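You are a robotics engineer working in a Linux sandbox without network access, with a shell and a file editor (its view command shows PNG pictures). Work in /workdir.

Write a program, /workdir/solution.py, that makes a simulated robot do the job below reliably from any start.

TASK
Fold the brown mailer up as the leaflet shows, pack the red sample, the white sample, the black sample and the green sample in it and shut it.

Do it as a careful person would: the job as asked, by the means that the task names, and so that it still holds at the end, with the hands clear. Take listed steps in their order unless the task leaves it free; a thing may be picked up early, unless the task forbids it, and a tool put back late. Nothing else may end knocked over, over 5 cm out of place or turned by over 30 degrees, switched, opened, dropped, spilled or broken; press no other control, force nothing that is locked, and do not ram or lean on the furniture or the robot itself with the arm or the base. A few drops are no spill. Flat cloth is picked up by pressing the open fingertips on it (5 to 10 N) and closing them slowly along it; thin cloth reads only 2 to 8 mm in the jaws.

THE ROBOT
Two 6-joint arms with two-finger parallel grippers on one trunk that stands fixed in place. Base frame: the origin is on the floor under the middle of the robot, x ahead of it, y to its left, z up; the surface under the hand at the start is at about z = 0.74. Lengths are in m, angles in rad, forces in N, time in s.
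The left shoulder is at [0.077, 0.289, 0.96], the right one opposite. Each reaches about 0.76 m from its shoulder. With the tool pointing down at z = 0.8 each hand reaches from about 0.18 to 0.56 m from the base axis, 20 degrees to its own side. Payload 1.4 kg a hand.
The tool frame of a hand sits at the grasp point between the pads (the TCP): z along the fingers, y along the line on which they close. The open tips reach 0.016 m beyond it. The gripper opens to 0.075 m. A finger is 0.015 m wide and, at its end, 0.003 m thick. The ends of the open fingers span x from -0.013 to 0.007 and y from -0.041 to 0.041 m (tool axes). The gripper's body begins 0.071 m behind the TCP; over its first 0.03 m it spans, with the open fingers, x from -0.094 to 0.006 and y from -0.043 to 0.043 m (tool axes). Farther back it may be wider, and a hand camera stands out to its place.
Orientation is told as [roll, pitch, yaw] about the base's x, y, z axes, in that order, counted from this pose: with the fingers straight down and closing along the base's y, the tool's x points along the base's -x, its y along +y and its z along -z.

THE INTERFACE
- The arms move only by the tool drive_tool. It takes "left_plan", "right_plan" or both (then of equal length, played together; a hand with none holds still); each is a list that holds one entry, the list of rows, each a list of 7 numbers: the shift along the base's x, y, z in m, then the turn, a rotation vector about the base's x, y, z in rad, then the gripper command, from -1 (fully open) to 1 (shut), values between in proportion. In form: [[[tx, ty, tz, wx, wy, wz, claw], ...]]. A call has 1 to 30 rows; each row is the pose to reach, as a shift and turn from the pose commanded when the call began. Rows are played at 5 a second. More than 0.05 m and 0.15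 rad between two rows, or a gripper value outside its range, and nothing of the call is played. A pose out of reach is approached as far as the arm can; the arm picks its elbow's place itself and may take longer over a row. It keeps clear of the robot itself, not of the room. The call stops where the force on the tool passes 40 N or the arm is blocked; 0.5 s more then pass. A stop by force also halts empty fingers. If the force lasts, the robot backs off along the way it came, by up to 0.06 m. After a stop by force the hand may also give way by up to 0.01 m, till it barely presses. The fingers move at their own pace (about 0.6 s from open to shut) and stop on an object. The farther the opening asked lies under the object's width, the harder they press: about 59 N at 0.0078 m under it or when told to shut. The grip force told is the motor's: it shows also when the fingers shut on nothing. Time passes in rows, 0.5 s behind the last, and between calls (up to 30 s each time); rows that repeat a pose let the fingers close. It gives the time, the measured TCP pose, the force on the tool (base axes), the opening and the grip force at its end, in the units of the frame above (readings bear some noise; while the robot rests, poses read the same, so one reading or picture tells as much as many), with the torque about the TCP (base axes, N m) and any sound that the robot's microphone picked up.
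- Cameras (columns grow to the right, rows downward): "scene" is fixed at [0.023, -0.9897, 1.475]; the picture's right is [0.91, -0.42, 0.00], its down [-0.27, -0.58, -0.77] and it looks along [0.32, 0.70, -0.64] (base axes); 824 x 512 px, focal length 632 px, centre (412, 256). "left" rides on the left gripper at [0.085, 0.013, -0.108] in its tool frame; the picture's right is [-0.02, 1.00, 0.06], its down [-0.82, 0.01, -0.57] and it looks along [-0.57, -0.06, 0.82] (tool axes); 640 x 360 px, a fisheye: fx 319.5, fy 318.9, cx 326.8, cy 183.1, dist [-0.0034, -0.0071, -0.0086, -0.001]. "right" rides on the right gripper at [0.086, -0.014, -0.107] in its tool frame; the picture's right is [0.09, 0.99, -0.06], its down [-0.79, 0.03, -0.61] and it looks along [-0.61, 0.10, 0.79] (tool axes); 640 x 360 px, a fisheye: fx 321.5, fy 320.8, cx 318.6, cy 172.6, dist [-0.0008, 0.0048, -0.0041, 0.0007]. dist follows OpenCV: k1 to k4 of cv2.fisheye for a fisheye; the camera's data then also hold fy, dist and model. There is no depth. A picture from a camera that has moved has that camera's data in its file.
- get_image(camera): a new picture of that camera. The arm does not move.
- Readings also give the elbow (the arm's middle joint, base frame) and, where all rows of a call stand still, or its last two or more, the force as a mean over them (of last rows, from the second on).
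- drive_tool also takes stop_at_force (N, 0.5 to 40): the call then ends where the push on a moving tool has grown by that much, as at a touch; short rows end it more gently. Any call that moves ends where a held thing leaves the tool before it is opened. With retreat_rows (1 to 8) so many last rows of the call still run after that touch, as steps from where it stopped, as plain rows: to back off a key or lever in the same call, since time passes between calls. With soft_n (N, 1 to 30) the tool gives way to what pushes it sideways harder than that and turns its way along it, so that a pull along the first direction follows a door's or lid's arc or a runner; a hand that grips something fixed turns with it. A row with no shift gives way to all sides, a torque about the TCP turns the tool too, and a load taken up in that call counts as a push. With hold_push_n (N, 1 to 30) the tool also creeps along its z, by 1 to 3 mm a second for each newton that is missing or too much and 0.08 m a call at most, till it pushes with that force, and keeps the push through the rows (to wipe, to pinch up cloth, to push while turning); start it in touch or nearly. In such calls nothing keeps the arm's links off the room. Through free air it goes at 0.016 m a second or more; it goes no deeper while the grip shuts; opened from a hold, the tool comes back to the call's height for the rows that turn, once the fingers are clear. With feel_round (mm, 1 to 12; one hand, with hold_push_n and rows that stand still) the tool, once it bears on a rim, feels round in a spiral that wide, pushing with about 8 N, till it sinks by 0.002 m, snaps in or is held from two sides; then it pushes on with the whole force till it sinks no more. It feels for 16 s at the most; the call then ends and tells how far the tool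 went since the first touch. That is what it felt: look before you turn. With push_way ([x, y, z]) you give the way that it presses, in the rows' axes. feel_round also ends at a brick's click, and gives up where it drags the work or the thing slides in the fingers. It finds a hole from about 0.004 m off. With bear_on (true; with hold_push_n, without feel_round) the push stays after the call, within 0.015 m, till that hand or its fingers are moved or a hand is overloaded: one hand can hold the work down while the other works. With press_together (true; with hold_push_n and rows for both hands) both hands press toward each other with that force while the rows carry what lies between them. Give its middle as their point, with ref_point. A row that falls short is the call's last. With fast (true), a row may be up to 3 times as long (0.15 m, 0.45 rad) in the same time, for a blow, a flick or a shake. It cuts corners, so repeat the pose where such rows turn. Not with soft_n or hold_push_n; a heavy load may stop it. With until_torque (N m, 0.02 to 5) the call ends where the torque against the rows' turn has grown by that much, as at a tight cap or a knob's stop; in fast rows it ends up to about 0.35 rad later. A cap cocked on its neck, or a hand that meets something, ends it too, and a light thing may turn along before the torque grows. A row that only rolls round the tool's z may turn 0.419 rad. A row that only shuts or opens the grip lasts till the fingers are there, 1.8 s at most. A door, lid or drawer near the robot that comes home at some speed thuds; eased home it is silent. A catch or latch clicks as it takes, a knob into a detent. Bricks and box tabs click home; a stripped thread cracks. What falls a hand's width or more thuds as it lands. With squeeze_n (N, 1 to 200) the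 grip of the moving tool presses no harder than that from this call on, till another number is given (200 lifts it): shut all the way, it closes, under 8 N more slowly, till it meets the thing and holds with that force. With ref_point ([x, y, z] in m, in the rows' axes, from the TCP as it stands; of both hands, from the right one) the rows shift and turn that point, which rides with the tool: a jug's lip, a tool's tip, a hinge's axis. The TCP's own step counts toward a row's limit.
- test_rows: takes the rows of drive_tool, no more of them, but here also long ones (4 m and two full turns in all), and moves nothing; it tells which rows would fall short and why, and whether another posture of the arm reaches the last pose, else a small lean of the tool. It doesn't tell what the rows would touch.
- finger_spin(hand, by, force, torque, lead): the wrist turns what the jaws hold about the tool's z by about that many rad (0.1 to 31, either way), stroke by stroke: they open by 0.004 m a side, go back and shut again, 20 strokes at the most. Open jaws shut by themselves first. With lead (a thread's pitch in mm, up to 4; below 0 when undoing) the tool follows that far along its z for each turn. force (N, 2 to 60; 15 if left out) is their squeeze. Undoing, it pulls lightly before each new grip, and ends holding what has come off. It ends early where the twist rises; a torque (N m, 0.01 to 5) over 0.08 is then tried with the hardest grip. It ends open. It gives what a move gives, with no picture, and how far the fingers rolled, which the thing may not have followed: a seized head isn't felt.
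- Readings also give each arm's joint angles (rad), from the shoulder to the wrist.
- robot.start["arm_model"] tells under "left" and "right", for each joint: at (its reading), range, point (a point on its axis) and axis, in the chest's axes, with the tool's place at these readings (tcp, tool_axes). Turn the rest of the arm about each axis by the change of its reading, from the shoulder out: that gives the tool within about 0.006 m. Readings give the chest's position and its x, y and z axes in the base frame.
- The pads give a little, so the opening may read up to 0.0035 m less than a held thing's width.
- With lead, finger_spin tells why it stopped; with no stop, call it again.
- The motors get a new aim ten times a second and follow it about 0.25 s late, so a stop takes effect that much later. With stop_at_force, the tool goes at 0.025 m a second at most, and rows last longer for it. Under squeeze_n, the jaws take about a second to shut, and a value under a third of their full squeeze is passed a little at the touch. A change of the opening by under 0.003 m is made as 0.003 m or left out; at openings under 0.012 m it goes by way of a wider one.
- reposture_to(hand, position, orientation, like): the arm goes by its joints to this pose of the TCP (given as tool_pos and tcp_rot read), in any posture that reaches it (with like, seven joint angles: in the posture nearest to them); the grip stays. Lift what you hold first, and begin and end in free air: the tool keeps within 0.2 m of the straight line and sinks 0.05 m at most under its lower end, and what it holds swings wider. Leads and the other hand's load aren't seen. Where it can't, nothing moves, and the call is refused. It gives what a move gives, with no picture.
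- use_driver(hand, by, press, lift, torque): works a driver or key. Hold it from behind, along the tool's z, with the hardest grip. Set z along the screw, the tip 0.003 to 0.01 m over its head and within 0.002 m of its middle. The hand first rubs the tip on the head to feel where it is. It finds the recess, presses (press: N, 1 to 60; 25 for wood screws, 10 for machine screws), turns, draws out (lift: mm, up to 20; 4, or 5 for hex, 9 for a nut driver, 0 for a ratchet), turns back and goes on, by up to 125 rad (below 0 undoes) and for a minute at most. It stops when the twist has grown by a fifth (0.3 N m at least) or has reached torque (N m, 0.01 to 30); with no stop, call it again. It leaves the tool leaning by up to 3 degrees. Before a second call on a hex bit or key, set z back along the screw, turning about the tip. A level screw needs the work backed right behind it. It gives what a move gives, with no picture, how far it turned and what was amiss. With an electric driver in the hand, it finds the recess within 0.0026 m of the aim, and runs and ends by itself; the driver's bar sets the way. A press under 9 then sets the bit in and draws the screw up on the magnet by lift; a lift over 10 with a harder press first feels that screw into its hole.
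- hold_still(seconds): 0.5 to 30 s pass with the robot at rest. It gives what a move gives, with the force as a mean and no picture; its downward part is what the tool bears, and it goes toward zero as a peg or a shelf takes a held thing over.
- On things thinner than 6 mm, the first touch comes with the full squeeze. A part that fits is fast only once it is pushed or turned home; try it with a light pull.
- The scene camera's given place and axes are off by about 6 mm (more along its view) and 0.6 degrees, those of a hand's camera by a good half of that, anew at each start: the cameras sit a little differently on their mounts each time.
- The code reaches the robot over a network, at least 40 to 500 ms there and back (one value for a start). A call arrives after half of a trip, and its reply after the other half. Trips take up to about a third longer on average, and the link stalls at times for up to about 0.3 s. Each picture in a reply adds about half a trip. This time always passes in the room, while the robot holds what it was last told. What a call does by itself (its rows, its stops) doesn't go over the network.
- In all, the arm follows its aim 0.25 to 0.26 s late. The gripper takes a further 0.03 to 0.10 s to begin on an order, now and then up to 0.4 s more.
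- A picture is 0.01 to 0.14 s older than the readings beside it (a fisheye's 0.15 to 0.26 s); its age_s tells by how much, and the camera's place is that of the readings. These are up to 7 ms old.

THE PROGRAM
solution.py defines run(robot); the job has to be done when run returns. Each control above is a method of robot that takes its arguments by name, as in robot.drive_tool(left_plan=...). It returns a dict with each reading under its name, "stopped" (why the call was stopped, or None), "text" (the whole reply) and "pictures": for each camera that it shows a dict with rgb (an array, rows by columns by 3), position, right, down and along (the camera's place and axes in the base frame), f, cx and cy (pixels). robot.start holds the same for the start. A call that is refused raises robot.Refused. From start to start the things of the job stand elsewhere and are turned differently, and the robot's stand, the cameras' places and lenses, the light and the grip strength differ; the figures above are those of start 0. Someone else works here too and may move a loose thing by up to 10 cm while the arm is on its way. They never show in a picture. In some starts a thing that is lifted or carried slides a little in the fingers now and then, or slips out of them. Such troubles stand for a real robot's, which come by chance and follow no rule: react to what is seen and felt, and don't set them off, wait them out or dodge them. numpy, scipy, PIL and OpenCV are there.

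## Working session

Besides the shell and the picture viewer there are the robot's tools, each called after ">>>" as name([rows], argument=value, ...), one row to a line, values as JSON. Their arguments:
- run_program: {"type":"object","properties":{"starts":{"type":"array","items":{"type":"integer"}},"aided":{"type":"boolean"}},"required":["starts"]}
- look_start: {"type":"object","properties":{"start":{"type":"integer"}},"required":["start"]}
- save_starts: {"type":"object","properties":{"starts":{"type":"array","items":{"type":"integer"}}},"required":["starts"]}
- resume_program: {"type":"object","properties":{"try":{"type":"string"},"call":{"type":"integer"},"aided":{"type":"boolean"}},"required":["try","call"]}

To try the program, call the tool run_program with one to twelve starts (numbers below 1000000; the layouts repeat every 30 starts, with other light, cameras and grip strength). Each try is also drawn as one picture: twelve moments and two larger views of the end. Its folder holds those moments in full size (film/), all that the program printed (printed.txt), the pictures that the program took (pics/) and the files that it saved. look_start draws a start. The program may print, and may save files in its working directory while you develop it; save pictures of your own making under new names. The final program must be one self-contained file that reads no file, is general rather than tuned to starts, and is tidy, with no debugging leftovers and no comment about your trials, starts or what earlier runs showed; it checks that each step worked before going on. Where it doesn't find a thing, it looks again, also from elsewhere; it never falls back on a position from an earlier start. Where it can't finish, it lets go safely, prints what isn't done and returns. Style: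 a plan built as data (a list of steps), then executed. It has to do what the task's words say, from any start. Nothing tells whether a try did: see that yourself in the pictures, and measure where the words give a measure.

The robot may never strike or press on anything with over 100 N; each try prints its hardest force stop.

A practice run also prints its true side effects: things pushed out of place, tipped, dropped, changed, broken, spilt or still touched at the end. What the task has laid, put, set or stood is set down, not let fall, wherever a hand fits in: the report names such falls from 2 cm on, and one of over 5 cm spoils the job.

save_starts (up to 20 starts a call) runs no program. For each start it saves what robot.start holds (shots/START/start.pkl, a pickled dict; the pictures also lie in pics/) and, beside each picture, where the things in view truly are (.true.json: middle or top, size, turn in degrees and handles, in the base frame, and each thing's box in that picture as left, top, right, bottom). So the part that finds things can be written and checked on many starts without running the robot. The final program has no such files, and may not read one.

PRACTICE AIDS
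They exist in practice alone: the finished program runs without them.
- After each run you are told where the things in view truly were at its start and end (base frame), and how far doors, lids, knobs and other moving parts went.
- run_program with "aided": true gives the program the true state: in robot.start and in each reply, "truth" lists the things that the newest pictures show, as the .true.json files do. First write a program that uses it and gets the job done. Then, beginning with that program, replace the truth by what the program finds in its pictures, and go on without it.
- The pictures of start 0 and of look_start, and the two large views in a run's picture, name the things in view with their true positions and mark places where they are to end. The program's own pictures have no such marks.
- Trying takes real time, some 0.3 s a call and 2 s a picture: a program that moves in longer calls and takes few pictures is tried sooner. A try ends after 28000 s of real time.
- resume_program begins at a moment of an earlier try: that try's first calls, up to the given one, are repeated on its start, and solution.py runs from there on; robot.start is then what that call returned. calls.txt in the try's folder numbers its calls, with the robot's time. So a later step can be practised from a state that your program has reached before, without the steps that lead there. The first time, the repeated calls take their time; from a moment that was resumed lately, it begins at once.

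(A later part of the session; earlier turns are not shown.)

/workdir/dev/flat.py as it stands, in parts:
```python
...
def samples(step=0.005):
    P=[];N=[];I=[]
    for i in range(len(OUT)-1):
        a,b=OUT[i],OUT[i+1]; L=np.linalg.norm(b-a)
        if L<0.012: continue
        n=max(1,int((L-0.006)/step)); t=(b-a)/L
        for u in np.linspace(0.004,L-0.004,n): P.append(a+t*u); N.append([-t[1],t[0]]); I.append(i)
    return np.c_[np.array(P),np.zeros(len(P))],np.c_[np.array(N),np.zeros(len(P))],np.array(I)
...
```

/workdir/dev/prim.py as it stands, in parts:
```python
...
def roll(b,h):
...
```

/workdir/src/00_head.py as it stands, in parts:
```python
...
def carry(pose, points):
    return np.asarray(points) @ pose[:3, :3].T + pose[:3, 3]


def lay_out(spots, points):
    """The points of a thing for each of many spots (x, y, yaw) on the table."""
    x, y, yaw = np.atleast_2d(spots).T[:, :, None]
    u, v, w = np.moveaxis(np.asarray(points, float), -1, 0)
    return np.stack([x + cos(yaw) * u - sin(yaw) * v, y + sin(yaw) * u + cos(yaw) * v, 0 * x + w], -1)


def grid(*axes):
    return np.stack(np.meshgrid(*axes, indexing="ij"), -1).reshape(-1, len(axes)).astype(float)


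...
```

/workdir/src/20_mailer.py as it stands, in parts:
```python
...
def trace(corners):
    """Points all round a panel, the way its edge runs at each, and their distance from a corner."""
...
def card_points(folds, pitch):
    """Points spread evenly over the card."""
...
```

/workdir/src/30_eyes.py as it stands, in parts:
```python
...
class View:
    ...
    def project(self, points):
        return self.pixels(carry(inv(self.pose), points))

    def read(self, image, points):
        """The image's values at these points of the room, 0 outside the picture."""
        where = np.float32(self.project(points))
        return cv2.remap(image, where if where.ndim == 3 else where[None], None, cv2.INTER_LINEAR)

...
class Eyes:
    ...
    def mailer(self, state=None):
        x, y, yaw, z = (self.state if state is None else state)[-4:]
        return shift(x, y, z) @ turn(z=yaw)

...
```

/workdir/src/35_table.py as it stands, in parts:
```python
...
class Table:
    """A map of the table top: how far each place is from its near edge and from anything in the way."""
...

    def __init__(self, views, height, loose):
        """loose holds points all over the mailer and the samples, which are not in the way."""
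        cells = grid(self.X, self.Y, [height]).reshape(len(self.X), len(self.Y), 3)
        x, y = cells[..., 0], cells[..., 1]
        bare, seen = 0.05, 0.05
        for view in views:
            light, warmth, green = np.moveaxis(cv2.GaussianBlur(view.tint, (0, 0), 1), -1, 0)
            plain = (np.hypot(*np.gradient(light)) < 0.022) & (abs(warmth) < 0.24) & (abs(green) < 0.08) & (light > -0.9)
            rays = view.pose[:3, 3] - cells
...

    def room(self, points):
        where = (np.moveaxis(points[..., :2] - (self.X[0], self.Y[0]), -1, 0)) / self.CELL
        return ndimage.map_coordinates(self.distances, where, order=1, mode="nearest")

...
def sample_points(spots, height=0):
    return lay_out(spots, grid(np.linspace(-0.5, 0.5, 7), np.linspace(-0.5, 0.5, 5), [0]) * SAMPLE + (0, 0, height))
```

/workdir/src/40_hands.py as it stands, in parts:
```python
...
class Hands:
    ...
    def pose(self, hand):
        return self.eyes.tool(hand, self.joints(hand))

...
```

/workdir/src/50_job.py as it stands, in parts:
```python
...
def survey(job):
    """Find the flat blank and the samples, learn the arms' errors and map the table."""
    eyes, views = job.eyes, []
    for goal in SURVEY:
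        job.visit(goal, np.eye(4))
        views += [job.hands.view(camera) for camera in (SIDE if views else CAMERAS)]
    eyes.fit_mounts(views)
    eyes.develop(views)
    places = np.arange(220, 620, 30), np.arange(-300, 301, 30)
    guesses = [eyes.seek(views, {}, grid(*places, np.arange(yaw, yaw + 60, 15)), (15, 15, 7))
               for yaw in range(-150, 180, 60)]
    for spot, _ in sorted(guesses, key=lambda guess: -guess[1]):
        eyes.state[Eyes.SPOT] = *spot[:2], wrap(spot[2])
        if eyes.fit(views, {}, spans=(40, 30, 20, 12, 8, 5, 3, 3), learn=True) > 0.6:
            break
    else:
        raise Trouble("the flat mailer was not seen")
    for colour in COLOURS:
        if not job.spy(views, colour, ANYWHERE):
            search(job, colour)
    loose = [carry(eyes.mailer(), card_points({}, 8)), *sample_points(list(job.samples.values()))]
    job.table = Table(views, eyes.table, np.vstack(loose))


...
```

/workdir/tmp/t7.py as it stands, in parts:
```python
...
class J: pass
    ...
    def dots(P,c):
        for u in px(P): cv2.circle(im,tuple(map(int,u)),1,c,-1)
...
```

```bash
cd /workdir && cat src/60_fold.py src/70_lid.py src/80_plan.py; cat dev/load.py; cat tmp/t7.py
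```

```text
# ---------------------------------------------------------------- folding the box

BODY = ["floor", "front", "back"] + [f"{hand} {part}" for hand in SIDE for part in ("outer", "top")]
EAR_AT = {"front": -90, "back": 82}


def pin(place, attitude, force):
    return [aim((*place, z), attitude, force=(0, 0, -push)) for z, push in ((80, 0), (8, 0), (2, 0), (2, force))]


def pin_blank(job, hand):
    """Hold the blank down with this hand, unless it does so already, and see where it lies."""
    if job.hands.aims[hand].wrench[2] > -20:
        job.visit(LOOKOUT, hands=[OTHER[hand]])
        job.go(hand, pin((0, 30), tilt(25), 24))
        job.locate(job.look([OTHER[hand], "scene"]), lying_flat(job))


def lying_flat(job):
    return [name for name, pose in panel_poses(job.folds).items() if np.allclose(pose, np.eye(4))]


def round_crease(x, y, z, angle, radius, inward, push=0, down=0, rise=0, gap=0, point=(2, -3, 16)):
    """A fingertip on a circle about a crease that runs along x, pushing toward the crease."""
    return aim((x, y + radius * cos(angle), z + radius * sin(angle) + rise), tilt(inward, 12 * (x > 50)), gap, point,
               (0, -push * cos(angle), -down - push * sin(angle)))


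def pry(at, length, inward, follow, top, rise):
    """Push on a flat panel's cut edge, and lift it by friction while the finger tips along with it."""
    path = [at(0, length + 7, inward, rise=60), at(0, length + 7, inward, rise=25), at(0, length + 7, inward, rise=6)]
    path += [at(0, length + 6, inward, down=2)] * 2 + [at(0, length, inward, 6, 2.5)] * 2
    path += [at(0, length, inward, 6, 1), at(2, length, inward, 6)]
    path += [at(angle, length, inward - follow * angle, 6, rise=rise * min(1, angle / 30)) for angle in np.linspace(7, top, 5)]
    return path + [at(top, length + 13, inward - follow * top, rise=rise)]


def fold_ear(job, hand, end):
    """Pry an ear off the table, slide under it and fold it right over, so that it springs back to upright."""
    pin_blank(job, OTHER[hand])
    x = EAR_AT[end]
    edge = partial(round_crease, x, 100, -CARD / 2)

    def under(angle, radius=44, down=0):
        return round_crease(x, 100, 0, angle, radius, np.interp(angle, (30, 110), (45, 0)), down=down)

    job.go(hand, pry(edge, 60, 5, 0.5, 50, 0) + [edge(25, 76, 20), edge(8, 74, 45, point=(2, 3, 16))])
    job.go(hand, [under(3, 66), under(3, 50), under(15, 47), *map(under, (35, 60, 85, 110, 135, 158, 174)),
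                  *[under(174, down=6)] * 3, *map(under, (160, 135, 110)), under(100, 80)])
    job.folds[f"{hand} {end} ear"] = 88


def ear_stands(job, hand, end):
    job.visit(LOOKOUT, hands=[hand])
    return job.gauge(job.look([hand, "scene"]), f"{hand} {end} ear", 0, 104, 8) > 60


def curl_side(job, hand):
    """Bend the end of a side up a little, so that a finger can get under it later."""
    pin_blank(job, OTHER[hand])
    edge = partial(round_crease, -30, 168, -CARD / 2, gap=WIDEST, point=(2, WIDEST / 2, 16))
    job.go(hand, pry(edge, 66, 3, 0.6, 56, 8) + [edge(40, 96, 0, rise=40)])
    job.folds[f"{hand} top"] = 8


def side_curls(job, hand):
    job.visit(LOOKOUT, hands=[hand])
    return job.gauge(job.look([hand, "scene"]), f"{hand} top", 0, 30, 2) > 8


def on_ear(end, wall, lean, gap=0, rise=0, ear=88, down=0, torque=0):
    """The fingers on an upright ear of the front or back wall, by which they turn that wall."""
    way, reach, height = (1, 42, 39) if end == "back" else (-1, 28, 42)
    bend = turn(y=-way * wall) @ turn(x=ear - 90)
    return aim(carry(shift(64 * way, 100) @ bend, (reach * way, 0, height)), bend @ tilt(0, lean), gap, (0, 0, 4 + rise),
               (0, 0, -down), (0, -way * torque, 0))


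# The wall's angle at the grip, the hand's lean against the wall, the angle to bend to, seconds there, the angle it keeps.
STROKES = {"front": [(0, 10, 40, 2, 18), (18, 38, 68, 2, 35), (35, 60, 89, 8, 51)],
           "back": [(0, 4, 52, 2, 21), (21, -18, 74, 2, 33)]}


def lift_wall(job, end, start, lean, top, seconds):
    at = partial(on_ear, end, lean=lean)
    ear = 76 if end == "back" else 72
    job.go("right", [on_ear(end, start, lean + 7 * (end == "back"), 30, 45), at(start, gap=30)] + [at(start)] * 3)
    need(0.7 < job.hands.gap("right") < 6, f"the {end} ear is not in the fingers")
    job.go("right", [at(start + (top - start) * share, ear=88 + (ear - 88) * min(1, 1.5 * share), down=3, torque=220)
                     for share in np.linspace(0.1, 1, 5)], wait=seconds)


def crease_walls(job):
    """Bend the front and back walls up by their right ears, a stroke at a time, till they keep a slant."""
    job.visit(LOOKOUT, hands=["left"])
    job.go("left", pin((-12, 8), tilt(22, 24), 15), [aim((-90, 120, 110), gap=30)])
    for end, strokes in STROKES.items():
        for start, lean, top, seconds, kept in strokes:
            if job.folds[end] < kept - 8:
                lift_wall(job, end, start, lean, top, seconds)
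                at = partial(on_ear, end, kept, lean)
                job.go("right", [on_ear(end, (top + kept) / 2, lean, ear=82), at(), at(30), at(30),
                                 on_ear(end, kept, lean + 3, 30, 30)])
                job.folds[end] = kept


def on_ears(wall, rise=0, push=0, down=0, both=False):
    """The slanting edge of one open finger on the front ear; once that is upright, the other is on the back ear."""
    place = carry(shift(-64, 100) @ turn(y=wall), (-58.2 - rise, 0, 30))
    return aim(place, tilt(42, 0, 90), 58, (-16, 33, -3.3), (push, 0, -down), contact=(-16, 0 if both else 33, -3.3))


def stand_walls(job):
    """Stand both walls up, and leave the left hand holding them by their ears."""
    crease_walls(job)
    lift_wall(job, "back", 33, -30, 87, 0)
    back = partial(on_ear, "back", 87, -30)
    job.go("right", [back(ear=76, down=12, torque=220)])
    job.go("left", [aim((-12, 8, 2), tilt(22, 24)), aim((-12, 8, 100), tilt(22, 24)),
                    aim((-40, 100, 120), tilt(30, 0, 45), 58), on_ears(65, 28), on_ears(48, 8)])
    job.go("left", [on_ears(48), on_ears(50, 0, 2, 5), on_ears(60, 0, 1.5, 8), on_ears(75, 0, 1, 8), on_ears(88, 0, 0, 8),
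                    on_ears(90, 0, 0, 18, both=True)])
    job.go("right", [back(ear=80), back(ear=95), back(ear=92), back(30, ear=92), back(30, ear=92), back(30, 50, ear=92),
                     aim((-8, 200, 100), tilt(20, 30))])
    job.folds.update(front=90, back=90)


def roll_side(job, hand):
    """Raise a side, roll it over the ears, pinch it flat and press its tabs home."""
    def pushing(y, z, inward, lean, gap=0, force=(0, 0, 0)):
        return aim((-8, y, z), tilt(inward) @ tilt(0, lean), gap, (2, -gap / 2 - 2, 15), force)

    def raising(angle, radius, *rest):
        return pushing(103 + radius * cos(angle) + 2 * sin(angle), radius * sin(angle) - 2 * cos(angle), *rest)

    def rolling(angle, radius, gap, push=2):
        return pushing(98 + radius * cos(angle) + 2 * sin(angle), 65 + radius * sin(angle) - 2 * cos(angle), 0, 27, gap,
                       (0, -push * sin(angle), push * cos(angle)))

    def astride(gap, z, y=99.7, down=0):
        return aim((-8, y, z), tilt(0, 27), gap, force=(0, 0, -down))

    def on_top(rise, down=0):
        return aim((-10, 98, 66 + rise), tilt(38, 0, 90), 58, (-16, 0, -3.3), (0, 0, -down))

    path = [pushing(y, z, 45, 10) for y, z in ((255, 60), (250, 15), (250, 9), (250, 5), (250, 2.5), (250, 1), (236, 1), (222, 1))]
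    path += [raising(*row) for row in ((10, 108, 45, 10), (25, 100, 45, 15), (45, 98, 40, 25), (65, 98, 25, 27, 20),
                                       (80, 102, 15, 27, 45), (92, 106, 8, 27, 70))]
    job.go(hand, path + [rolling(115, 42, 75), rolling(140, 42, 75), rolling(160, 42, 75), rolling(180, 44, 72)])
    job.go(hand, [rolling(200, 46, 65), rolling(220, 48, 52), rolling(235, 52, 42, 0),
                  astride(36, 12, 88, 3), astride(34, 8, 90, 3)], wait=0.4)
    job.go(hand, [astride(0, 9)], wait=1)
    job.go(hand, [astride(0, 9)] * 4 + [astride(0, 9, down=18), astride(0, 4, down=25)], wait=0.8, squeeze_n=10)
    job.go(hand, [astride(0, 4, down=2), astride(30, 4, 97), astride(30, 4, 97), astride(30, 85, 97),
                  on_top(25), on_top(5), on_top(0), on_top(0, 24)], wait=0.8, squeeze_n=200)
    job.folds.update({f"{hand} {part}": 90 for part in ("outer", "top", "inner", "front ear", "back ear")})


def build_box(job):
    stand_walls(job)
    roll_side(job, "right")
    job.go("left", [on_ears(90), on_ears(90, 30), aim((-20, 200, 120), tilt(30, 10, 45))])
    roll_side(job, "left")
    job.hands.move({hand: [Aim(shift(z=rise) @ goal.pose, goal.gap, np.zeros(6)) for rise in (0, 15, 60)]
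                    for hand, goal in job.hands.aims.items()})


def box_stands(job):
    job.visit(LOOKOUT)
    views = job.look()
    job.locate(views, BODY)
    return all(job.gauge(views, name, 10, 90, 8) > 80 for name in ("front", "back", "left outer", "right outer"))


# ---------------------------------------------------------------- shutting the lid

LID_HINGE, LID = shift(64, 0, 63.2), 124.3


def at_lid(before, y, up, inward, gap, forward=0, front_finger=False, force=(0, 0, 0), torque=0):
    """The hand coming from the side at the upright lid, its jaws closing across the lid."""
    return aim(carry(LID_HINGE, (-before, y, up)), tilt(inward, forward, 90), gap,
               (2, front_finger * (gap / 2 + 1.5), 15), force, (0, torque, 0))


def on_lid(gap=0, y=72, down=0, torque=0):
    return at_lid(0, y, 55, 65, gap, force=(0, 0, -down), torque=torque)


def on_flap(angle, gap=0, reach=28, y=52, down=0, torque=0):
    return at_lid(reach * sin(angle), y, LID + reach * cos(angle), 55, gap, angle, force=(0, 0, -down),
                  torque=down * reach * sin(angle) - torque)


def behind_wing(angle, radius, gap, off=3, push=0):
    return at_lid(radius * sin(angle) - off * cos(angle), 92 + radius * cos(angle) + off * sin(angle), 68, 65, gap,
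                  front_finger=True, force=(-push * cos(angle), -push * sin(angle), 0))


def fold_wing(job, hand):
    """Push a wing round and pinch it against the lid for a moment, so that it springs back to square."""
    at = behind_wing
    job.go(hand, [at(0, 85, 75, 18), at(0, 44, 75, 18)])
    job.go(hand, [at(0, 44, 75)] + [at(angle, 44, 75, push=2.5) for angle in (10, 30, 50)], speed=60)
    job.go(hand, [at(70, 44, 70, push=3), at(90, 44, 60, push=3), at(105, 42, 50, push=3), at(120, 42, 40, push=1.5),
                  at(135, 42, 33), at(150, 40, 23)], speed=60)
    job.go(hand, [at(180, 35, 0, 1.5)], wait=0.6)
    pinched = job.hands.gap(hand)
    job.go(hand, [at(150, 40, 26), at(120, 42, 46), at(95, 42, 60), at(60, 60, 75)])
    need(3.5 < pinched < 14, f"the {hand} wing was not folded over")
    job.folds[f"{hand} wing"] = 92


def crease_lid(job):
    job.go("left", [at_lid(0, 190, 100, 58, 60), on_lid(60, 160), on_lid(60)],
           [at_lid(0, 200, 110, 58, 75), behind_wing(0, 95, 75, 18)], wait=0.2)
    job.go("left", [on_lid()], wait=0.6)
    job.go("left", [on_lid(down=6)])
    fold_wing(job, "right")
    job.go("right", [at_lid(10, 170, 120, 60, 60), on_flap(0, 60, 35, 130), on_flap(0, 60), on_flap(0, 60), on_flap(0)], wait=0.6)
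    job.go("right", [on_flap(angle, torque=200) for angle in (15, 35, 55, 75, 84)], [on_lid(down=6, torque=200)], wait=3)
    job.go("right", [on_flap(65, torque=100), on_flap(44)], [on_lid(down=6)])
    job.folds["flap"] = 44
    job.go("right", [on_flap(44, down=6)], [on_lid(), on_lid(40), on_lid(40), on_lid(40, 170)])
    fold_wing(job, "left")
    job.go("right", [on_flap(44), on_flap(44, 50), on_flap(44, 50), on_flap(44, 50, 40, 130), at_lid(60, 190, 130, 55, 60)],
           [at_lid(60, 190, 100, 58, 75)])


def lid_creased(job):
    job.visit(LOOKOUT)
    views = job.look()
    job.locate(views, BODY)
    job.gauge(views, "lid", -20, 40, 2)
    job.gauge(views, "flap", 0, 90)
    return all([job.gauge(views, f"{hand} wing", 0, 120, 6) > 60 for hand in SIDE])


def on_rim(rise, out=0, down=0):
    return aim((-28, 101 + out, 64.5 + rise), tilt(55, 0, 90), 50, (-2, 0, 16), (0, 0, -down))


def tucking(lid, flap, forward, bend=0, close=0, off=2, radius=37):
    """The front fingertip on the flap, with the force that gives the torques bend at the flap and close at the lid."""
    frame = LID_HINGE @ turn(y=-lid) @ shift(z=LID) @ turn(y=-flap)
    across = bend / radius
    along = (close - across * (radius + LID * cos(flap))) / (LID * sin(flap))
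    return aim(carry(frame, (off, 0, radius)), tilt(26, forward, -90), 68, (4, -35, 16), frame[:3, :3] @ (-across, 0, along))


def pressing(lid, up, forward, push, off=2):
    """The rear fingertip on the outside of the lid."""
    frame = LID_HINGE @ turn(y=-lid)
    return aim(carry(frame, (off, 0, up)), tilt(26, forward, -90), WIDEST, (2, 38, 15.5), frame[:3, :3] @ (-push, 0, 0))


def shut_lid(job):
    job.go("left", [on_rim(60, 50), on_rim(25, 25), on_rim(8), on_rim(3), on_rim(0), on_rim(0, down=20)])
    job.visit(aim((-20, 110, 265), tilt(20, 15, -45), 68), hands=["right"])
    flap = job.folds["flap"]
    job.go("right", [tucking(0, flap, 8, off=30), tucking(0, flap, 8, off=12)])
    job.go("right", [tucking(0, flap, 8), tucking(3, 70, 8, 100, 60), tucking(6, 95, 6, 180, 100), tucking(10, 110, 4, 200, 120)],
           speed=50, squeeze_n=10)
    job.go("right", [tucking(22, 111, 2, 200, 170), tucking(34, 112, 2, 200, 190), tucking(46, 112, 8, 200, 200),
                     tucking(58, 112, 18, 180, 200), tucking(70, 112, 28, 180, 220)], speed=50)
    job.go("right", [tucking(73, 106, 14, 100, 300)], speed=50)
    job.go("right", [pressing(78, 56, 4, 4), pressing(84, 58, -2, 5)], speed=50)
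    job.go("right", [pressing(90, 58, -4, 6), pressing(90, 58, -4, 14)], [on_rim(0), on_rim(20, 30)], speed=50, wait=8)
    job.go("right", [pressing(90, 58, -4, 0), pressing(90, 58, 0, 0, 80), aim((-20, 110, 190), tilt(20, 8, -70), WIDEST)],
           [on_rim(60, 60)], squeeze_n=200)
    job.folds.update(lid=90, flap=90)


def lid_is_shut(job):
    job.visit(LOOKOUT)
    views = job.look()
    job.gauge(views, "lid", 0, 90, 5)
    job.locate(views, BODY)
    return job.gauge(views, "lid", 0, 92, 2) > 85


# ---------------------------------------------------------------- the plan

Step = namedtuple("Step", "name act check arguments", defaults=[None, ()])
TRIES = 3


def make_plan():
    plan = [Step("find the mailer and the samples", survey),
            Step("move samples out of the way", make_room),
            Step("slide the mailer between the hands", slide_blank),
            Step("look at the mailer closely", calibrate)]
    for hand in SIDE:
        plan += [Step(f"fold the {hand} {end} ear", fold_ear, ear_stands, (hand, end)) for end in EAR_AT]
        plan += [Step(f"curl the {hand} side", curl_side, side_curls, (hand,))]
    plan += [Step("build the box", build_box, box_stands)]
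    plan += [Step(f"pack the {colour} sample", pack, is_packed, (colour,)) for colour in COLOURS]
    return plan + [Step("fold the wings and the flap", crease_lid, lid_creased),
                   Step("shut the lid", shut_lid, lid_is_shut)]


def carry_out(job, step):
    for _ in range(TRIES):
        try:
            step.act(job, *step.arguments)
            need(not step.check or step.check(job, *step.arguments), "it does not look done")
            return True
        except Trouble as trouble:
            print(f"{step.name}: {trouble}")
            job.let_go()
    return False


def run(robot):
    job, plan = Job(robot), make_plan()
    for index, step in enumerate(plan):
        if not carry_out(job, step):
            print("Not done:", "; ".join(step.name for step in plan[index:]))
            return
    print("The mailer is folded, packed and shut.")
import sys,glob,pickle,time,os
os.chdir('/workdir')
for f in sorted(glob.glob('/workdir/src/[0-9]*.py')): exec(compile(open(f).read(),f,'exec'))
np.set_printoptions(precision=1,suppress=True,linewidth=200)
def readpose(d,h):
    r,p,y=np.degrees(d[h+'_tcp_rot']); return shift(*np.multiply(d[h+'_tool_pos'],1000))@turn(z=y)@turn(y=p)@turn(x=r)@DOWN
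def oldviews(path):
    L=pickle.load(open(path+'/log.pkl','rb')); V=[]; T={}
    for d in L:
        for t in d.get('truth',[]): T[t['name']]=t
        if d['tag']=='pic':
            for c,p in d['pictures'].items(): V.append(View(c,p,{h:joints_for(h,readpose(d,h))[0] for h in SIDE},{h:d[h+'_opening']*1000 for h in SIDE}))
    return V,T
def sheet(ims,cols,w,path='tmp/a.png'):
    ims=[cv2.resize(np.uint8(np.clip(i,0,255)),(w,int(w*ims[0].shape[0]/ims[0].shape[1])),interpolation=cv2.INTER_AREA) for i in ims]; ims+=[ims[0]*0]*(-len(ims)%cols)
    cv2.imwrite(path,np.vstack([np.hstack(ims[i:i+cols]) for i in range(0,len(ims),cols)])[...,::-1])
SURV=(1,2,4,7,9,12,15,16,19,20,24,25)
def surveyed(s):
    V,T=oldviews(f'runs/049_start{s}'); e=Eyes(); e.state,e.doubt,sl=pickle.load(open(f'tmp/s{s}.pkl','rb'))
    for v,x in zip(V,sl): v.slack=x
    e.develop(V); return V,T,e
exec(open('/workdir/dev/load.py').read())
ims=[]
class J: pass
for s in SURV:
    V,T,e=surveyed(s); S={c:np.r_[np.multiply(T[c+' sample']['centre'][:2],1000),T[c+' sample']['yaw']] for c in COLOURS}; t0=time.time()
    j=Job.__new__(Job); j.eyes=e; j.samples=S; j.folds=dict.fromkeys(PANELS,0); j.hands=Hands.__new__(Hands); j.hands.eyes=e
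    j.table=t=Table(V,e.table,np.vstack([carry(e.mailer(),card_points({},8)),*sample_points(list(S.values()))]))
    im=np.dstack([np.clip(t.distances*3,0,160)+60*(t.distances>0)]*3); im[t.inset(grid(t.X,t.Y).reshape(len(t.X),-1,2))<0]*=(1,.6,.6); im=cv2.resize(im[::-1,::-1],None,fx=2,fy=2)
    px=lambda P:np.int32(np.c_[800-P[:,1],995-P[:,0]]/2.5)
    def dots(P,c):
        for u in px(P): cv2.circle(im,tuple(map(int,u)),1,c,-1)
    for c in S: dots(sample_points(S[c])[0],(255,0,0))
    o=''
    def move_sample(job,c,targets):
        global o
        try: g,tg=plan_carry(job,c,targets); job.samples[c]=tg; dots(sample_points(tg)[0],(0,150,0)); o+=' %s%d/%d'%(c[0],g.twist,g.lean)
        except Trouble as x: o+=' %s(%d)'%(x,len(targets))
    make_room(j)
    for r,c in zip((j.route[0],j.route[-1]),((120,70,0),(0,0,255))): dots(lay_out(r,RIM)[0],c)
    print(s,j.route[-1],len(j.route),o,'%.0fs'%(time.time()-t0)); cv2.putText(im,str(s),(5,20),0,.6,(255,255,0),2); ims.append(im)
sheet(ims,3,600)
```

```bash
cd /workdir && head -12 runs/049_start4/calls.txt | cut -c1-200; ls runs/049_start4 | head; cat dev/mk dev/o; python -c "
import pickle
L=pickle.load(open('runs/049_start4/log.pkl','rb'))
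for d in L[:3]:
    print(d.keys())
T={}
for d in L:
    for t in d.get('truth',[]): T[t['name']]=t
for k,v in T.items(): print(k,str(v)[:420])
"; nproc; free -g
```

```text
1 1.8 s drive_tool
2 2.0 s get_image
3 2.3 s get_image
4 2.6 s get_image
5 4.5 s drive_tool
6 4.7 s get_image
7 5.0 s get_image
8 7.6 s drive_tool
9 7.8 s get_image
10 8.1 s get_image
11 10.3 s drive_tool
12 10.5 s get_image
calls.txt
film
film.png
log.pkl
out.txt
pics
printed.txt
solution.py
#!/bin/bash
cd /workdir; (cat dev/kin.py; python dev/res.py; cat dev/base2.py "$@") > solution.py && python dev/dry.py
#!/bin/bash
cd /workdir; d=$(ls -dt runs/*/ | head -1); echo $d $(date +%H:%M); cat ${d}out.txt; tail -1 ${d}calls.txt | cut -c1-60; python dev/mont.py $(basename $d) ${1:-3} ${@:2}
dict_keys(['stopped', 'text', 'time_s', 'left_tool_pos', 'left_tcp_rot', 'left_ft_force', 'left_moment', 'left_opening', 'left_grip_force', 'left_joint angles', 'left_elbow', 'right_tool_pos', 'right_tcp_rot', 'right_ft_force', 'right_moment', 'right_opening', 'right_grip_force', 'right_joint angles', 'right_elbow', 'chest position', 'chest axes', 'truth', 'pictures', 'arm_model', 'tag', 'cmd', 'want', 'wall'])
dict_keys(['stopped', 'text', 'time_s', 'left_tool_pos', 'left_tcp_rot', 'left_ft_force', 'left_moment', 'left_opening', 'left_grip_force', 'left_joint angles', 'left_elbow', 'right_tool_pos', 'right_tcp_rot', 'right_ft_force', 'right_moment', 'right_opening', 'right_grip_force', 'right_joint angles', 'right_elbow', "left joints allow a turn about the tool's z of", "right joints allow a turn about the tool's z of", 'chest position', 'chest axes', 'truth', 'pictures', 'tag', 'cmd', 'want', 'wall'])
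dict_keys(['stopped', 'text', 'time_s', 'left_tool_pos', 'left_tcp_rot', 'left_ft_force', 'left_moment', 'left_opening', 'left_grip_force', 'left_joint angles', 'left_elbow', 'right_tool_pos', 'right_tcp_rot', 'right_ft_force', 'right_moment', 'right_opening', 'right_grip_force', 'right_joint angles', 'right_elbow', "left joints allow a turn about the tool's z of", "right joints allow a turn about the tool's z of", 'chest position', 'chest axes', 'truth', 'pictures', 'taken', 'tag', 'cmd', 'want', 'wall'])
brown mailer {'name': 'brown mailer', 'centre': [0.285, 0.037, 0.732], 'size': [0.206, 0.128, 0.003], 'yaw': -86.0, 'tilt': 0, 'foot_top_z': [0.73, 0.733]}
red sample {'name': 'red sample', 'centre': [0.247, -0.27, 0.739], 'size': [0.062, 0.042, 0.018], 'yaw': -11.0, 'tilt': 0, 'foot_top_z': [0.73, 0.748]}
brown mailer inside {'name': 'brown mailer inside', 'top': [0.289, 0.037, 0.733], 'size': [0.162, 0.101], 'yaw': -86.0}
white sample {'name': 'white sample', 'centre': [0.402, -0.172, 0.739], 'size': [0.062, 0.042, 0.018], 'yaw': -16.0, 'tilt': 0, 'foot_top_z': [0.73, 0.748]}
black sample {'name': 'black sample', 'centre': [0.559, 0.238, 0.739], 'size': [0.062, 0.042, 0.018], 'yaw': -161.0, 'tilt': 0, 'foot_top_z': [0.73, 0.748]}
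green sample {'name': 'green sample', 'centre': [0.372, 0.416, 0.739], 'size': [0.062, 0.042, 0.018], 'yaw': -46.0, 'tilt': 0, 'foot_top_z': [0.73, 0.748]}
brown mailer left back ear {'name': 'brown mailer left back ear', 'centre': [0.37, 0.171, 0.732], 'handles': [[0.365, 0.194, 0.732]], 'moves': 'turns', 'axis': [1.0, 0.06, 0.0], 'pivot': [0.374, 0.142, 0.732], 'now': 0.0, 'shut_open': [90.0, 0.0]}
brown mailer left wall top {'name': 'brown mailer left wall top', 'centre': [0.274, 0.206, 0.732], 'moves': 'turns', 'axis': [1.0, 0.06, 0.0], 'pivot': [0.274, 0.202, 0.732], 'now': 0.0, 'shut_open': [90.0, 0.0]}
brown mailer right outer wall {'name': 'brown mailer right outer wall', 'centre': [0.293, -0.098, 0.732], 'moves': 'turns', 'axis': [-1.0, -0.06, 0.0], 'pivot': [0.291, -0.067, 0.732], 'now': 0.0, 'shut_open': [90.0, 0.0]}
brown mailer left outer wall {'name': 'brown mailer left outer wall', 'centre': [0.276, 0.171, 0.732], 'moves': 'turns', 'axis': [1.0, 0.06, 0.0], 'pivot': [0.278, 0.14, 0.732], 'now': 0.0, 'shut_open': [90.0, 0.0]}
brown mailer left inner wall {'name': 'brown mailer left inner wall', 'centre': [0.272, 0.24, 0.732], 'handles': [[0.27, 0.263, 0.732]], 'moves': 'turns', 'axis': [1.0, 0.06, 0.0], 'pivot': [0.274, 0.209, 0.732], 'now': 0.0, 'shut_open': [90.0, 0.0]}
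brown mailer right front ear {'name': 'brown mailer right front ear', 'centre': [0.199, -0.098, 0.732], 'handles': [[0.204, -0.121, 0.732]], 'moves': 'turns', 'axis': [-1.0, -0.06, 0.0], 'pivot': [0.195, -0.069, 0.732], 'now': -0.0, 'shut_open': [90.0, 0.0]}
brown mailer right wall top {'name': 'brown mailer right wall top', 'centre': [0.295, -0.133, 0.732], 'moves': 'turns', 'axis': [-1.0, -0.06, 0.0], 'pivot': [0.295, -0.129, 0.732], 'now': 0.0, 'shut_open': [90.0, 0.0]}
brown mailer right inner wall {'name': 'brown mailer right inner wall', 'centre': [0.297, -0.167, 0.732], 'handles': [[0.299, -0.19, 0.732]], 'moves': 'turns', 'axis': [-1.0, -0.06, 0.0], 'pivot': [0.295, -0.136, 0.732], 'now': 0.0, 'shut_open': [90.0, 0.0]}
brown mailer left lid wing {'name': 'brown mailer left lid wing', 'centre': [0.468, 0.164, 0.732], 'handles': [[0.48, 0.187, 0.732]], 'moves': 'turns', 'axis': [1.0, 0.06, 0.0], 'pivot': [0.466, 0.14, 0.732], 'now': 0.0, 'shut_open': [90.0, 0.0]}
brown mailer front wall {'name': 'brown mailer front wall', 'centre': [0.189, 0.031, 0.732], 'moves': 'turns', 'axis': [-0.06, 1.0, 0.0], 'pivot': [0.221, 0.032, 0.732], 'now': 0.0, 'shut_open': [90.0, 0.0]}
brown mailer left front ear {'name': 'brown mailer left front ear', 'centre': [0.182, 0.159, 0.732], 'handles': [[0.185, 0.182, 0.732]], 'moves': 'turns', 'axis': [1.0, 0.06, 0.0], 'pivot': [0.182, 0.13, 0.732], 'now': -0.0, 'shut_open': [90.0, 0.0]}
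white spirit bottle {'name': 'white spirit bottle', 'centre': [0.326, 0.594, 0.854], 'size': [0.076, 0.076, 0.247], 'yaw': -9.0, 'tilt': 0, 'foot_top_z': [0.73, 0.977]}
brown mailer right back ear {'name': 'brown mailer right back ear', 'centre': [0.387, -0.086, 0.732], 'handles': [[0.384, -0.109, 0.732]], 'moves': 'turns', 'axis': [-1.0, -0.06, 0.0], 'pivot': [0.387, -0.057, 0.732], 'now': 0.0, 'shut_open': [90.0, 0.0]}
brown mailer back wall {'name': 'brown mailer back wall', 'centre': [0.38, 0.043, 0.732], 'moves': 'turns', 'axis': [0.06, -1.0, 0.0], 'pivot': [0.348, 0.041, 0.732], 'now': -0.0, 'shut_open': [90.0, 0.0]}
brown mailer right lid wing {'name': 'brown mailer right lid wing', 'centre': [0.482, -0.067, 0.732], 'handles': [[0.497, -0.088, 0.732]], 'moves': 'turns', 'axis': [-1.0, -0.06, 0.0], 'pivot': [0.478, -0.043, 0.732], 'now': 0.0, 'shut_open': [90.0, 0.0]}
2
               total        used        free      shared  buff/cache   available
Mem:               3           0           3           0           0           3
Swap:              0           0           0
```

```bash
cd /workdir && cat dev/dry.py
```

```text
"dry run of solution.py on an ideal robot: reach and clearance; b.snap(**angles) draws the state"
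import sys,os,numpy as np,cv2,pickle
sys.path.insert(0,'/workdir/dev'); sys.path.insert(0,'/workdir'); os.chdir('/workdir/tmp')
import solution as S, shape, model, draw
from scipy.spatial import cKDTree,ConvexHull
from functools import lru_cache
@lru_cache(None)
def hc(g):
    A=shape.hand(g); X=[shape.cloud(V/1000,.006) for V in A.values()]; return np.vstack(X),sum([[k]*len(x) for k,x in zip(A,X)],[])
def pts(h,p,R,g):
    X,n=hc(round(float(g)*200)*5); X=[p+X@R.T]; n=list(n); q=S.ik(h,p,R)[0]; _,_,P,Ax=shape.fk(h,q,True)
    for k,a,b,r in (('j5',P[4]-Ax[4]*.03,P[4]-Ax[4]*.092,.031),('j4',P[3]-Ax[3]*.035,P[3]+Ax[3]*.035,.031),('fore',P[2],P[3],.035)):
        Y=np.vstack([shape.cyl(a,a+(b-a)*t,r,14) for t in np.linspace(.1,1,8)]); X.append(Y); n+=[k]*len(Y)
    return np.vstack(X),n
class Fake:
    def __init__(s):
        s.s={'left':[np.array([.32,.2,.95]),S.R0,.075],'right':[np.array([.32,-.2,.95]),S.R0,.075]}; s.t=0; s.start=s.out(); s.ims=[]; s.A={}
    def out(s):
        o=dict(text='',stopped=None,time_s=s.t,pictures={})
        for h,(p,R,g) in s.s.items(): o.update({h+'_tool_pos':p,h+'_tcp_rot':S.Rot.from_matrix(R@S.R0).as_euler('xyz'),h+'_opening':g,h+'_grip_force':0})
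        return o
    def get_image(s,**k): return {}
    def hold_still(s,seconds): s.t+=seconds; return s.out()
    def snap(s,b,A,show):
        s.A.update(A); M=model.solids(s.A,b.c,b.M); parts=[(V,(90,150,200)) for V in M.values()]; hits={}
        for h,col in (('left',(200,130,110)),('right',(120,170,120))):
            w=b.want[h]; parts+=[(V,col) for V in shape.arm(h,*w[:3]).values()]; X,n=pts(h,*w[:3]); n=np.array([x[:2] if x[1].isdigit() else x for x in n])
            for k,V in M.items():
                E=ConvexHull(V).equations; d=(X@E[:,:3].T+E[:,3]).max(1)
                for nn in set(n[d<.008])-{'f0','f1'}: hits[h[0]+'.'+nn+'-'+k]=round(d[n==nn].min()*1000)
        if hits: S.say('   NEAR',len(b.log)-1,*['%s %d'%kv for kv in sorted(hits.items())])
        if show: s.ims.append(np.hstack([draw.render(parts,az,el,b.c) for az,el in ((180,10),(-90,10),(150,50))]))
    def drive_tool(s,**k):
        s0=dict(s.s); P={h:k[h+'_plan'][0] for h in s.s if h+'_plan' in k}; worst=(9,); low=(9,); near=(9,)
        for i in range(len(list(P.values())[0])):
            for h in P: r=P[h][i]; s.s[h]=[s0[h][0]+r[:3],S.rv(r[3:6])@s0[h][1],(1-r[6])*.0375]
            s.t+=.2; C={h:pts(h,*S.tfk(h,S.ik(h,p,R)[0]),g) for h,(p,R,g) in s.s.items()}
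            (A,na),(B,nb)=C.values(); d,j=cKDTree(B).query(A,distance_upper_bound=.03); a=d.argmin()
            if d[a]<worst[0]: worst=(round(d[a],3),i,na[a],nb[j[a]])
            for h,(X,n) in C.items():
                z=np.where([x[:2] in('f0','f1','f2') for x in n],9,X[:,2]); a=z.argmin(); low=min(low,(round(z[a]-min(.7465,X[:,2].min()),3),i,h,n[a]))
                x=np.where(X[:,2]<.852,X[:,0],9); a=x.argmin(); near=min(near,(round(x[a],3),i,h,n[a]))
        s.t+=.7
        if worst[0]<.025: S.say('   ARMS',*worst)
        if low[0]<.012: S.say('   TABLE',*low)
        if near[0]<.178: S.say('   BODY',*near)
        return s.out()
S.KP=S.KP*1e4; f=Fake(); S.run(f); L=open('out.txt').read().split('\n'); last=''
for i,l in enumerate(L):
    bad=lambda l:l.startswith(('   ','LIMIT'))
    if (bad(l) and not (l[:7]==last[:7]==L[i+1][:7]=='LIMIT '+l[6:7])) or (bad(last) and not bad(l) and 'NEAR' not in last) or i==len(L)-2: print(l)
    last=l
if f.ims: cv2.imwrite('a.png',np.vstack(f.ims))
```

```bash
cd /workdir && python - <<'E'
import re
p='src/35_table.py'; s=open(p).read()
a=s.index('    def __init__(self, views, height, loose):'); b=s.index('    def room(self, points):')
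s=s[:a]+'''    def __init__(self, views, mailer, samples):
        """The mailer and the samples, which can be moved, do not count as being in the way."""
        height = mailer[2, 3] - CARD / 2
        cells = grid(self.X, self.Y, [height]).reshape(len(self.X), len(self.Y), 3)
        x, y = cells[..., 0], cells[..., 1]
        boxes = lay_out(samples, grid((-0.5, 0.5), (-0.5, 0.5), (0, 1)) * (SAMPLE + (10, 10, 2)) + (0, 0, height))
        bare, seen = 0.05, 0.05
        for view in views:
            light, warmth, green = np.moveaxis(cv2.GaussianBlur(view.tint, (0, 0), 1), -1, 0)
            plain = (np.hypot(*np.gradient(light)) < 0.022) & (abs(warmth) < 0.24) & (abs(green) < 0.08) & (light > -0.9)
            shown = cv2.erode(view.clear, np.ones((25, 25)))
            for corners in view.project(boxes):
                cv2.fillConvexPoly(shown, cv2.convexHull(np.int32(corners)), 0)
            rays = view.pose[:3, 3] - cells
            weight = view.read(cv2.erode(shown, np.ones((5, 5))), cells) * view.focal[0] * rays[..., 2] / (rays ** 2).sum(-1)
            bare, seen = bare + weight * view.read(np.float32(plain), cells), seen + weight
        loose = np.vstack([carry(mailer, card_points({}, 8)), *sample_points(samples)])
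        away = cKDTree(loose[:, :2]).query(cells[..., :2], distance_upper_bound=50)[0]
        bare, covered = bare / seen, away < 26

        def edges(slope):
            """On lines of this slope: how sharply the bare top ends, and where, toward the robot and toward the wall."""
            use = ~covered & (abs(y) < 500)
            line = np.int32(np.clip((x - slope * y - self.X[0])[use] / self.CELL, 0, len(self.X) - 1))
            level = (np.bincount(line, bare[use], len(self.X)) + 1) / (np.bincount(line, None, len(self.X)) + 1)
            wide = ndimage.uniform_filter1d(level, 9)
            near = (np.roll(wide, -7) ** 4 - level) * (self.X < 380)
            far = (np.roll(wide, 7) - level) * (self.X > self.X[near.argmax()] + 530)
            return near.max() + far.max(), slope, self.X[near.argmax()], self.X[far.argmax()]

        _, self.slope, self.near, far = max(map(edges, np.arange(-0.2, 0.2, 0.005)))
        depth = x - self.slope * y
        free = ((ndimage.uniform_filter(bare, 2) > 0.5) & (depth < far)) | covered | (depth < self.near + 25)
        patches = ndimage.label(ndimage.distance_transform_edt(free & (depth > self.near)) > 5)[0]
        top = patches == np.bincount(patches[(away < 8) & (patches > 0)]).argmax()
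        free &= (ndimage.distance_transform_edt(~top) <= 6) | (depth < self.near + 25)
        self.distances = ndimage.distance_transform_edt(free) * self.CELL
        self.bare = bare

'''+s[b:]
open(p,'w').write(s)
p='src/50_job.py'; s=open(p).read()
s=s.replace('''    loose = [carry(eyes.mailer(), card_points({}, 8)), *sample_points(list(job.samples.values()))]
    job.table = Table(views, eyes.table, np.vstack(loose))
''','''    job.table = Table(views, eyes.mailer(), list(job.samples.values()))
''')
open(p,'w').write(s)
p='tmp/t7.py'; s=open(p).read()
s=s.replace("Table(V,e.table,np.vstack([carry(e.mailer(),card_points({},8)),*sample_points(list(S.values()))]))","Table(V,e.mailer(),list(S.values()))")
s=s.replace("im=np.dstack([np.clip(t.distances*3,0,160)+60*(t.distances>0)]*3);","im=np.dstack([t.bare*150+100*(t.distances>0)]*2+[t.bare*250]);")
s=s.replace("    o=''\n","""    for k,v in T.items():
        if 'centre' in v and 'size' in v and 'mailer' not in k and 'sample' not in k: dots(lay_out(np.r_[np.multiply(v['centre'][:2],1000),v.get('yaw',0)],trace(np.array([(1,1),(1,-1),(-1,-1),(-1,1)])*v['size'][:2]*500)[0][::2])[0],(255,0,255))
    o=''
""")
open(p,'w').write(s)
E
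python tmp/t7.py
```

```text
1 [388.  54.   6.] 4  g180/0 w0/0 r180/30 1s
2 [368.  60.   0.] 4  b180/0 g0/0 r0/0 1s
4 [368.  60.   6.] 2  no way to take the black sample(100) w0/30 1s
7 [392.  -6.   0.] 4  w0/0 r0/0 1s
9 [392.  36.   3.] 4  w0/15 g0/15 1s
12 [388.  72.   0.] 2  w180/0 r0/42 no way to take the black sample(100) 1s
15 [372.  24.  -3.] 4  b180/0 no way to take the red sample(45) 1s
16 [372.  72.   6.] 2  g180/0 w0/0 1s
19 [392.  42.   0.] 4  b180/0 w180/30 1s
20 [392. -12.   0.] 2  r-14/42 1s
24 [372.  54.   0.] 4  b0/0 w0/30 1s
25 [376.  48.   0.] 4  r90/0 1s
```

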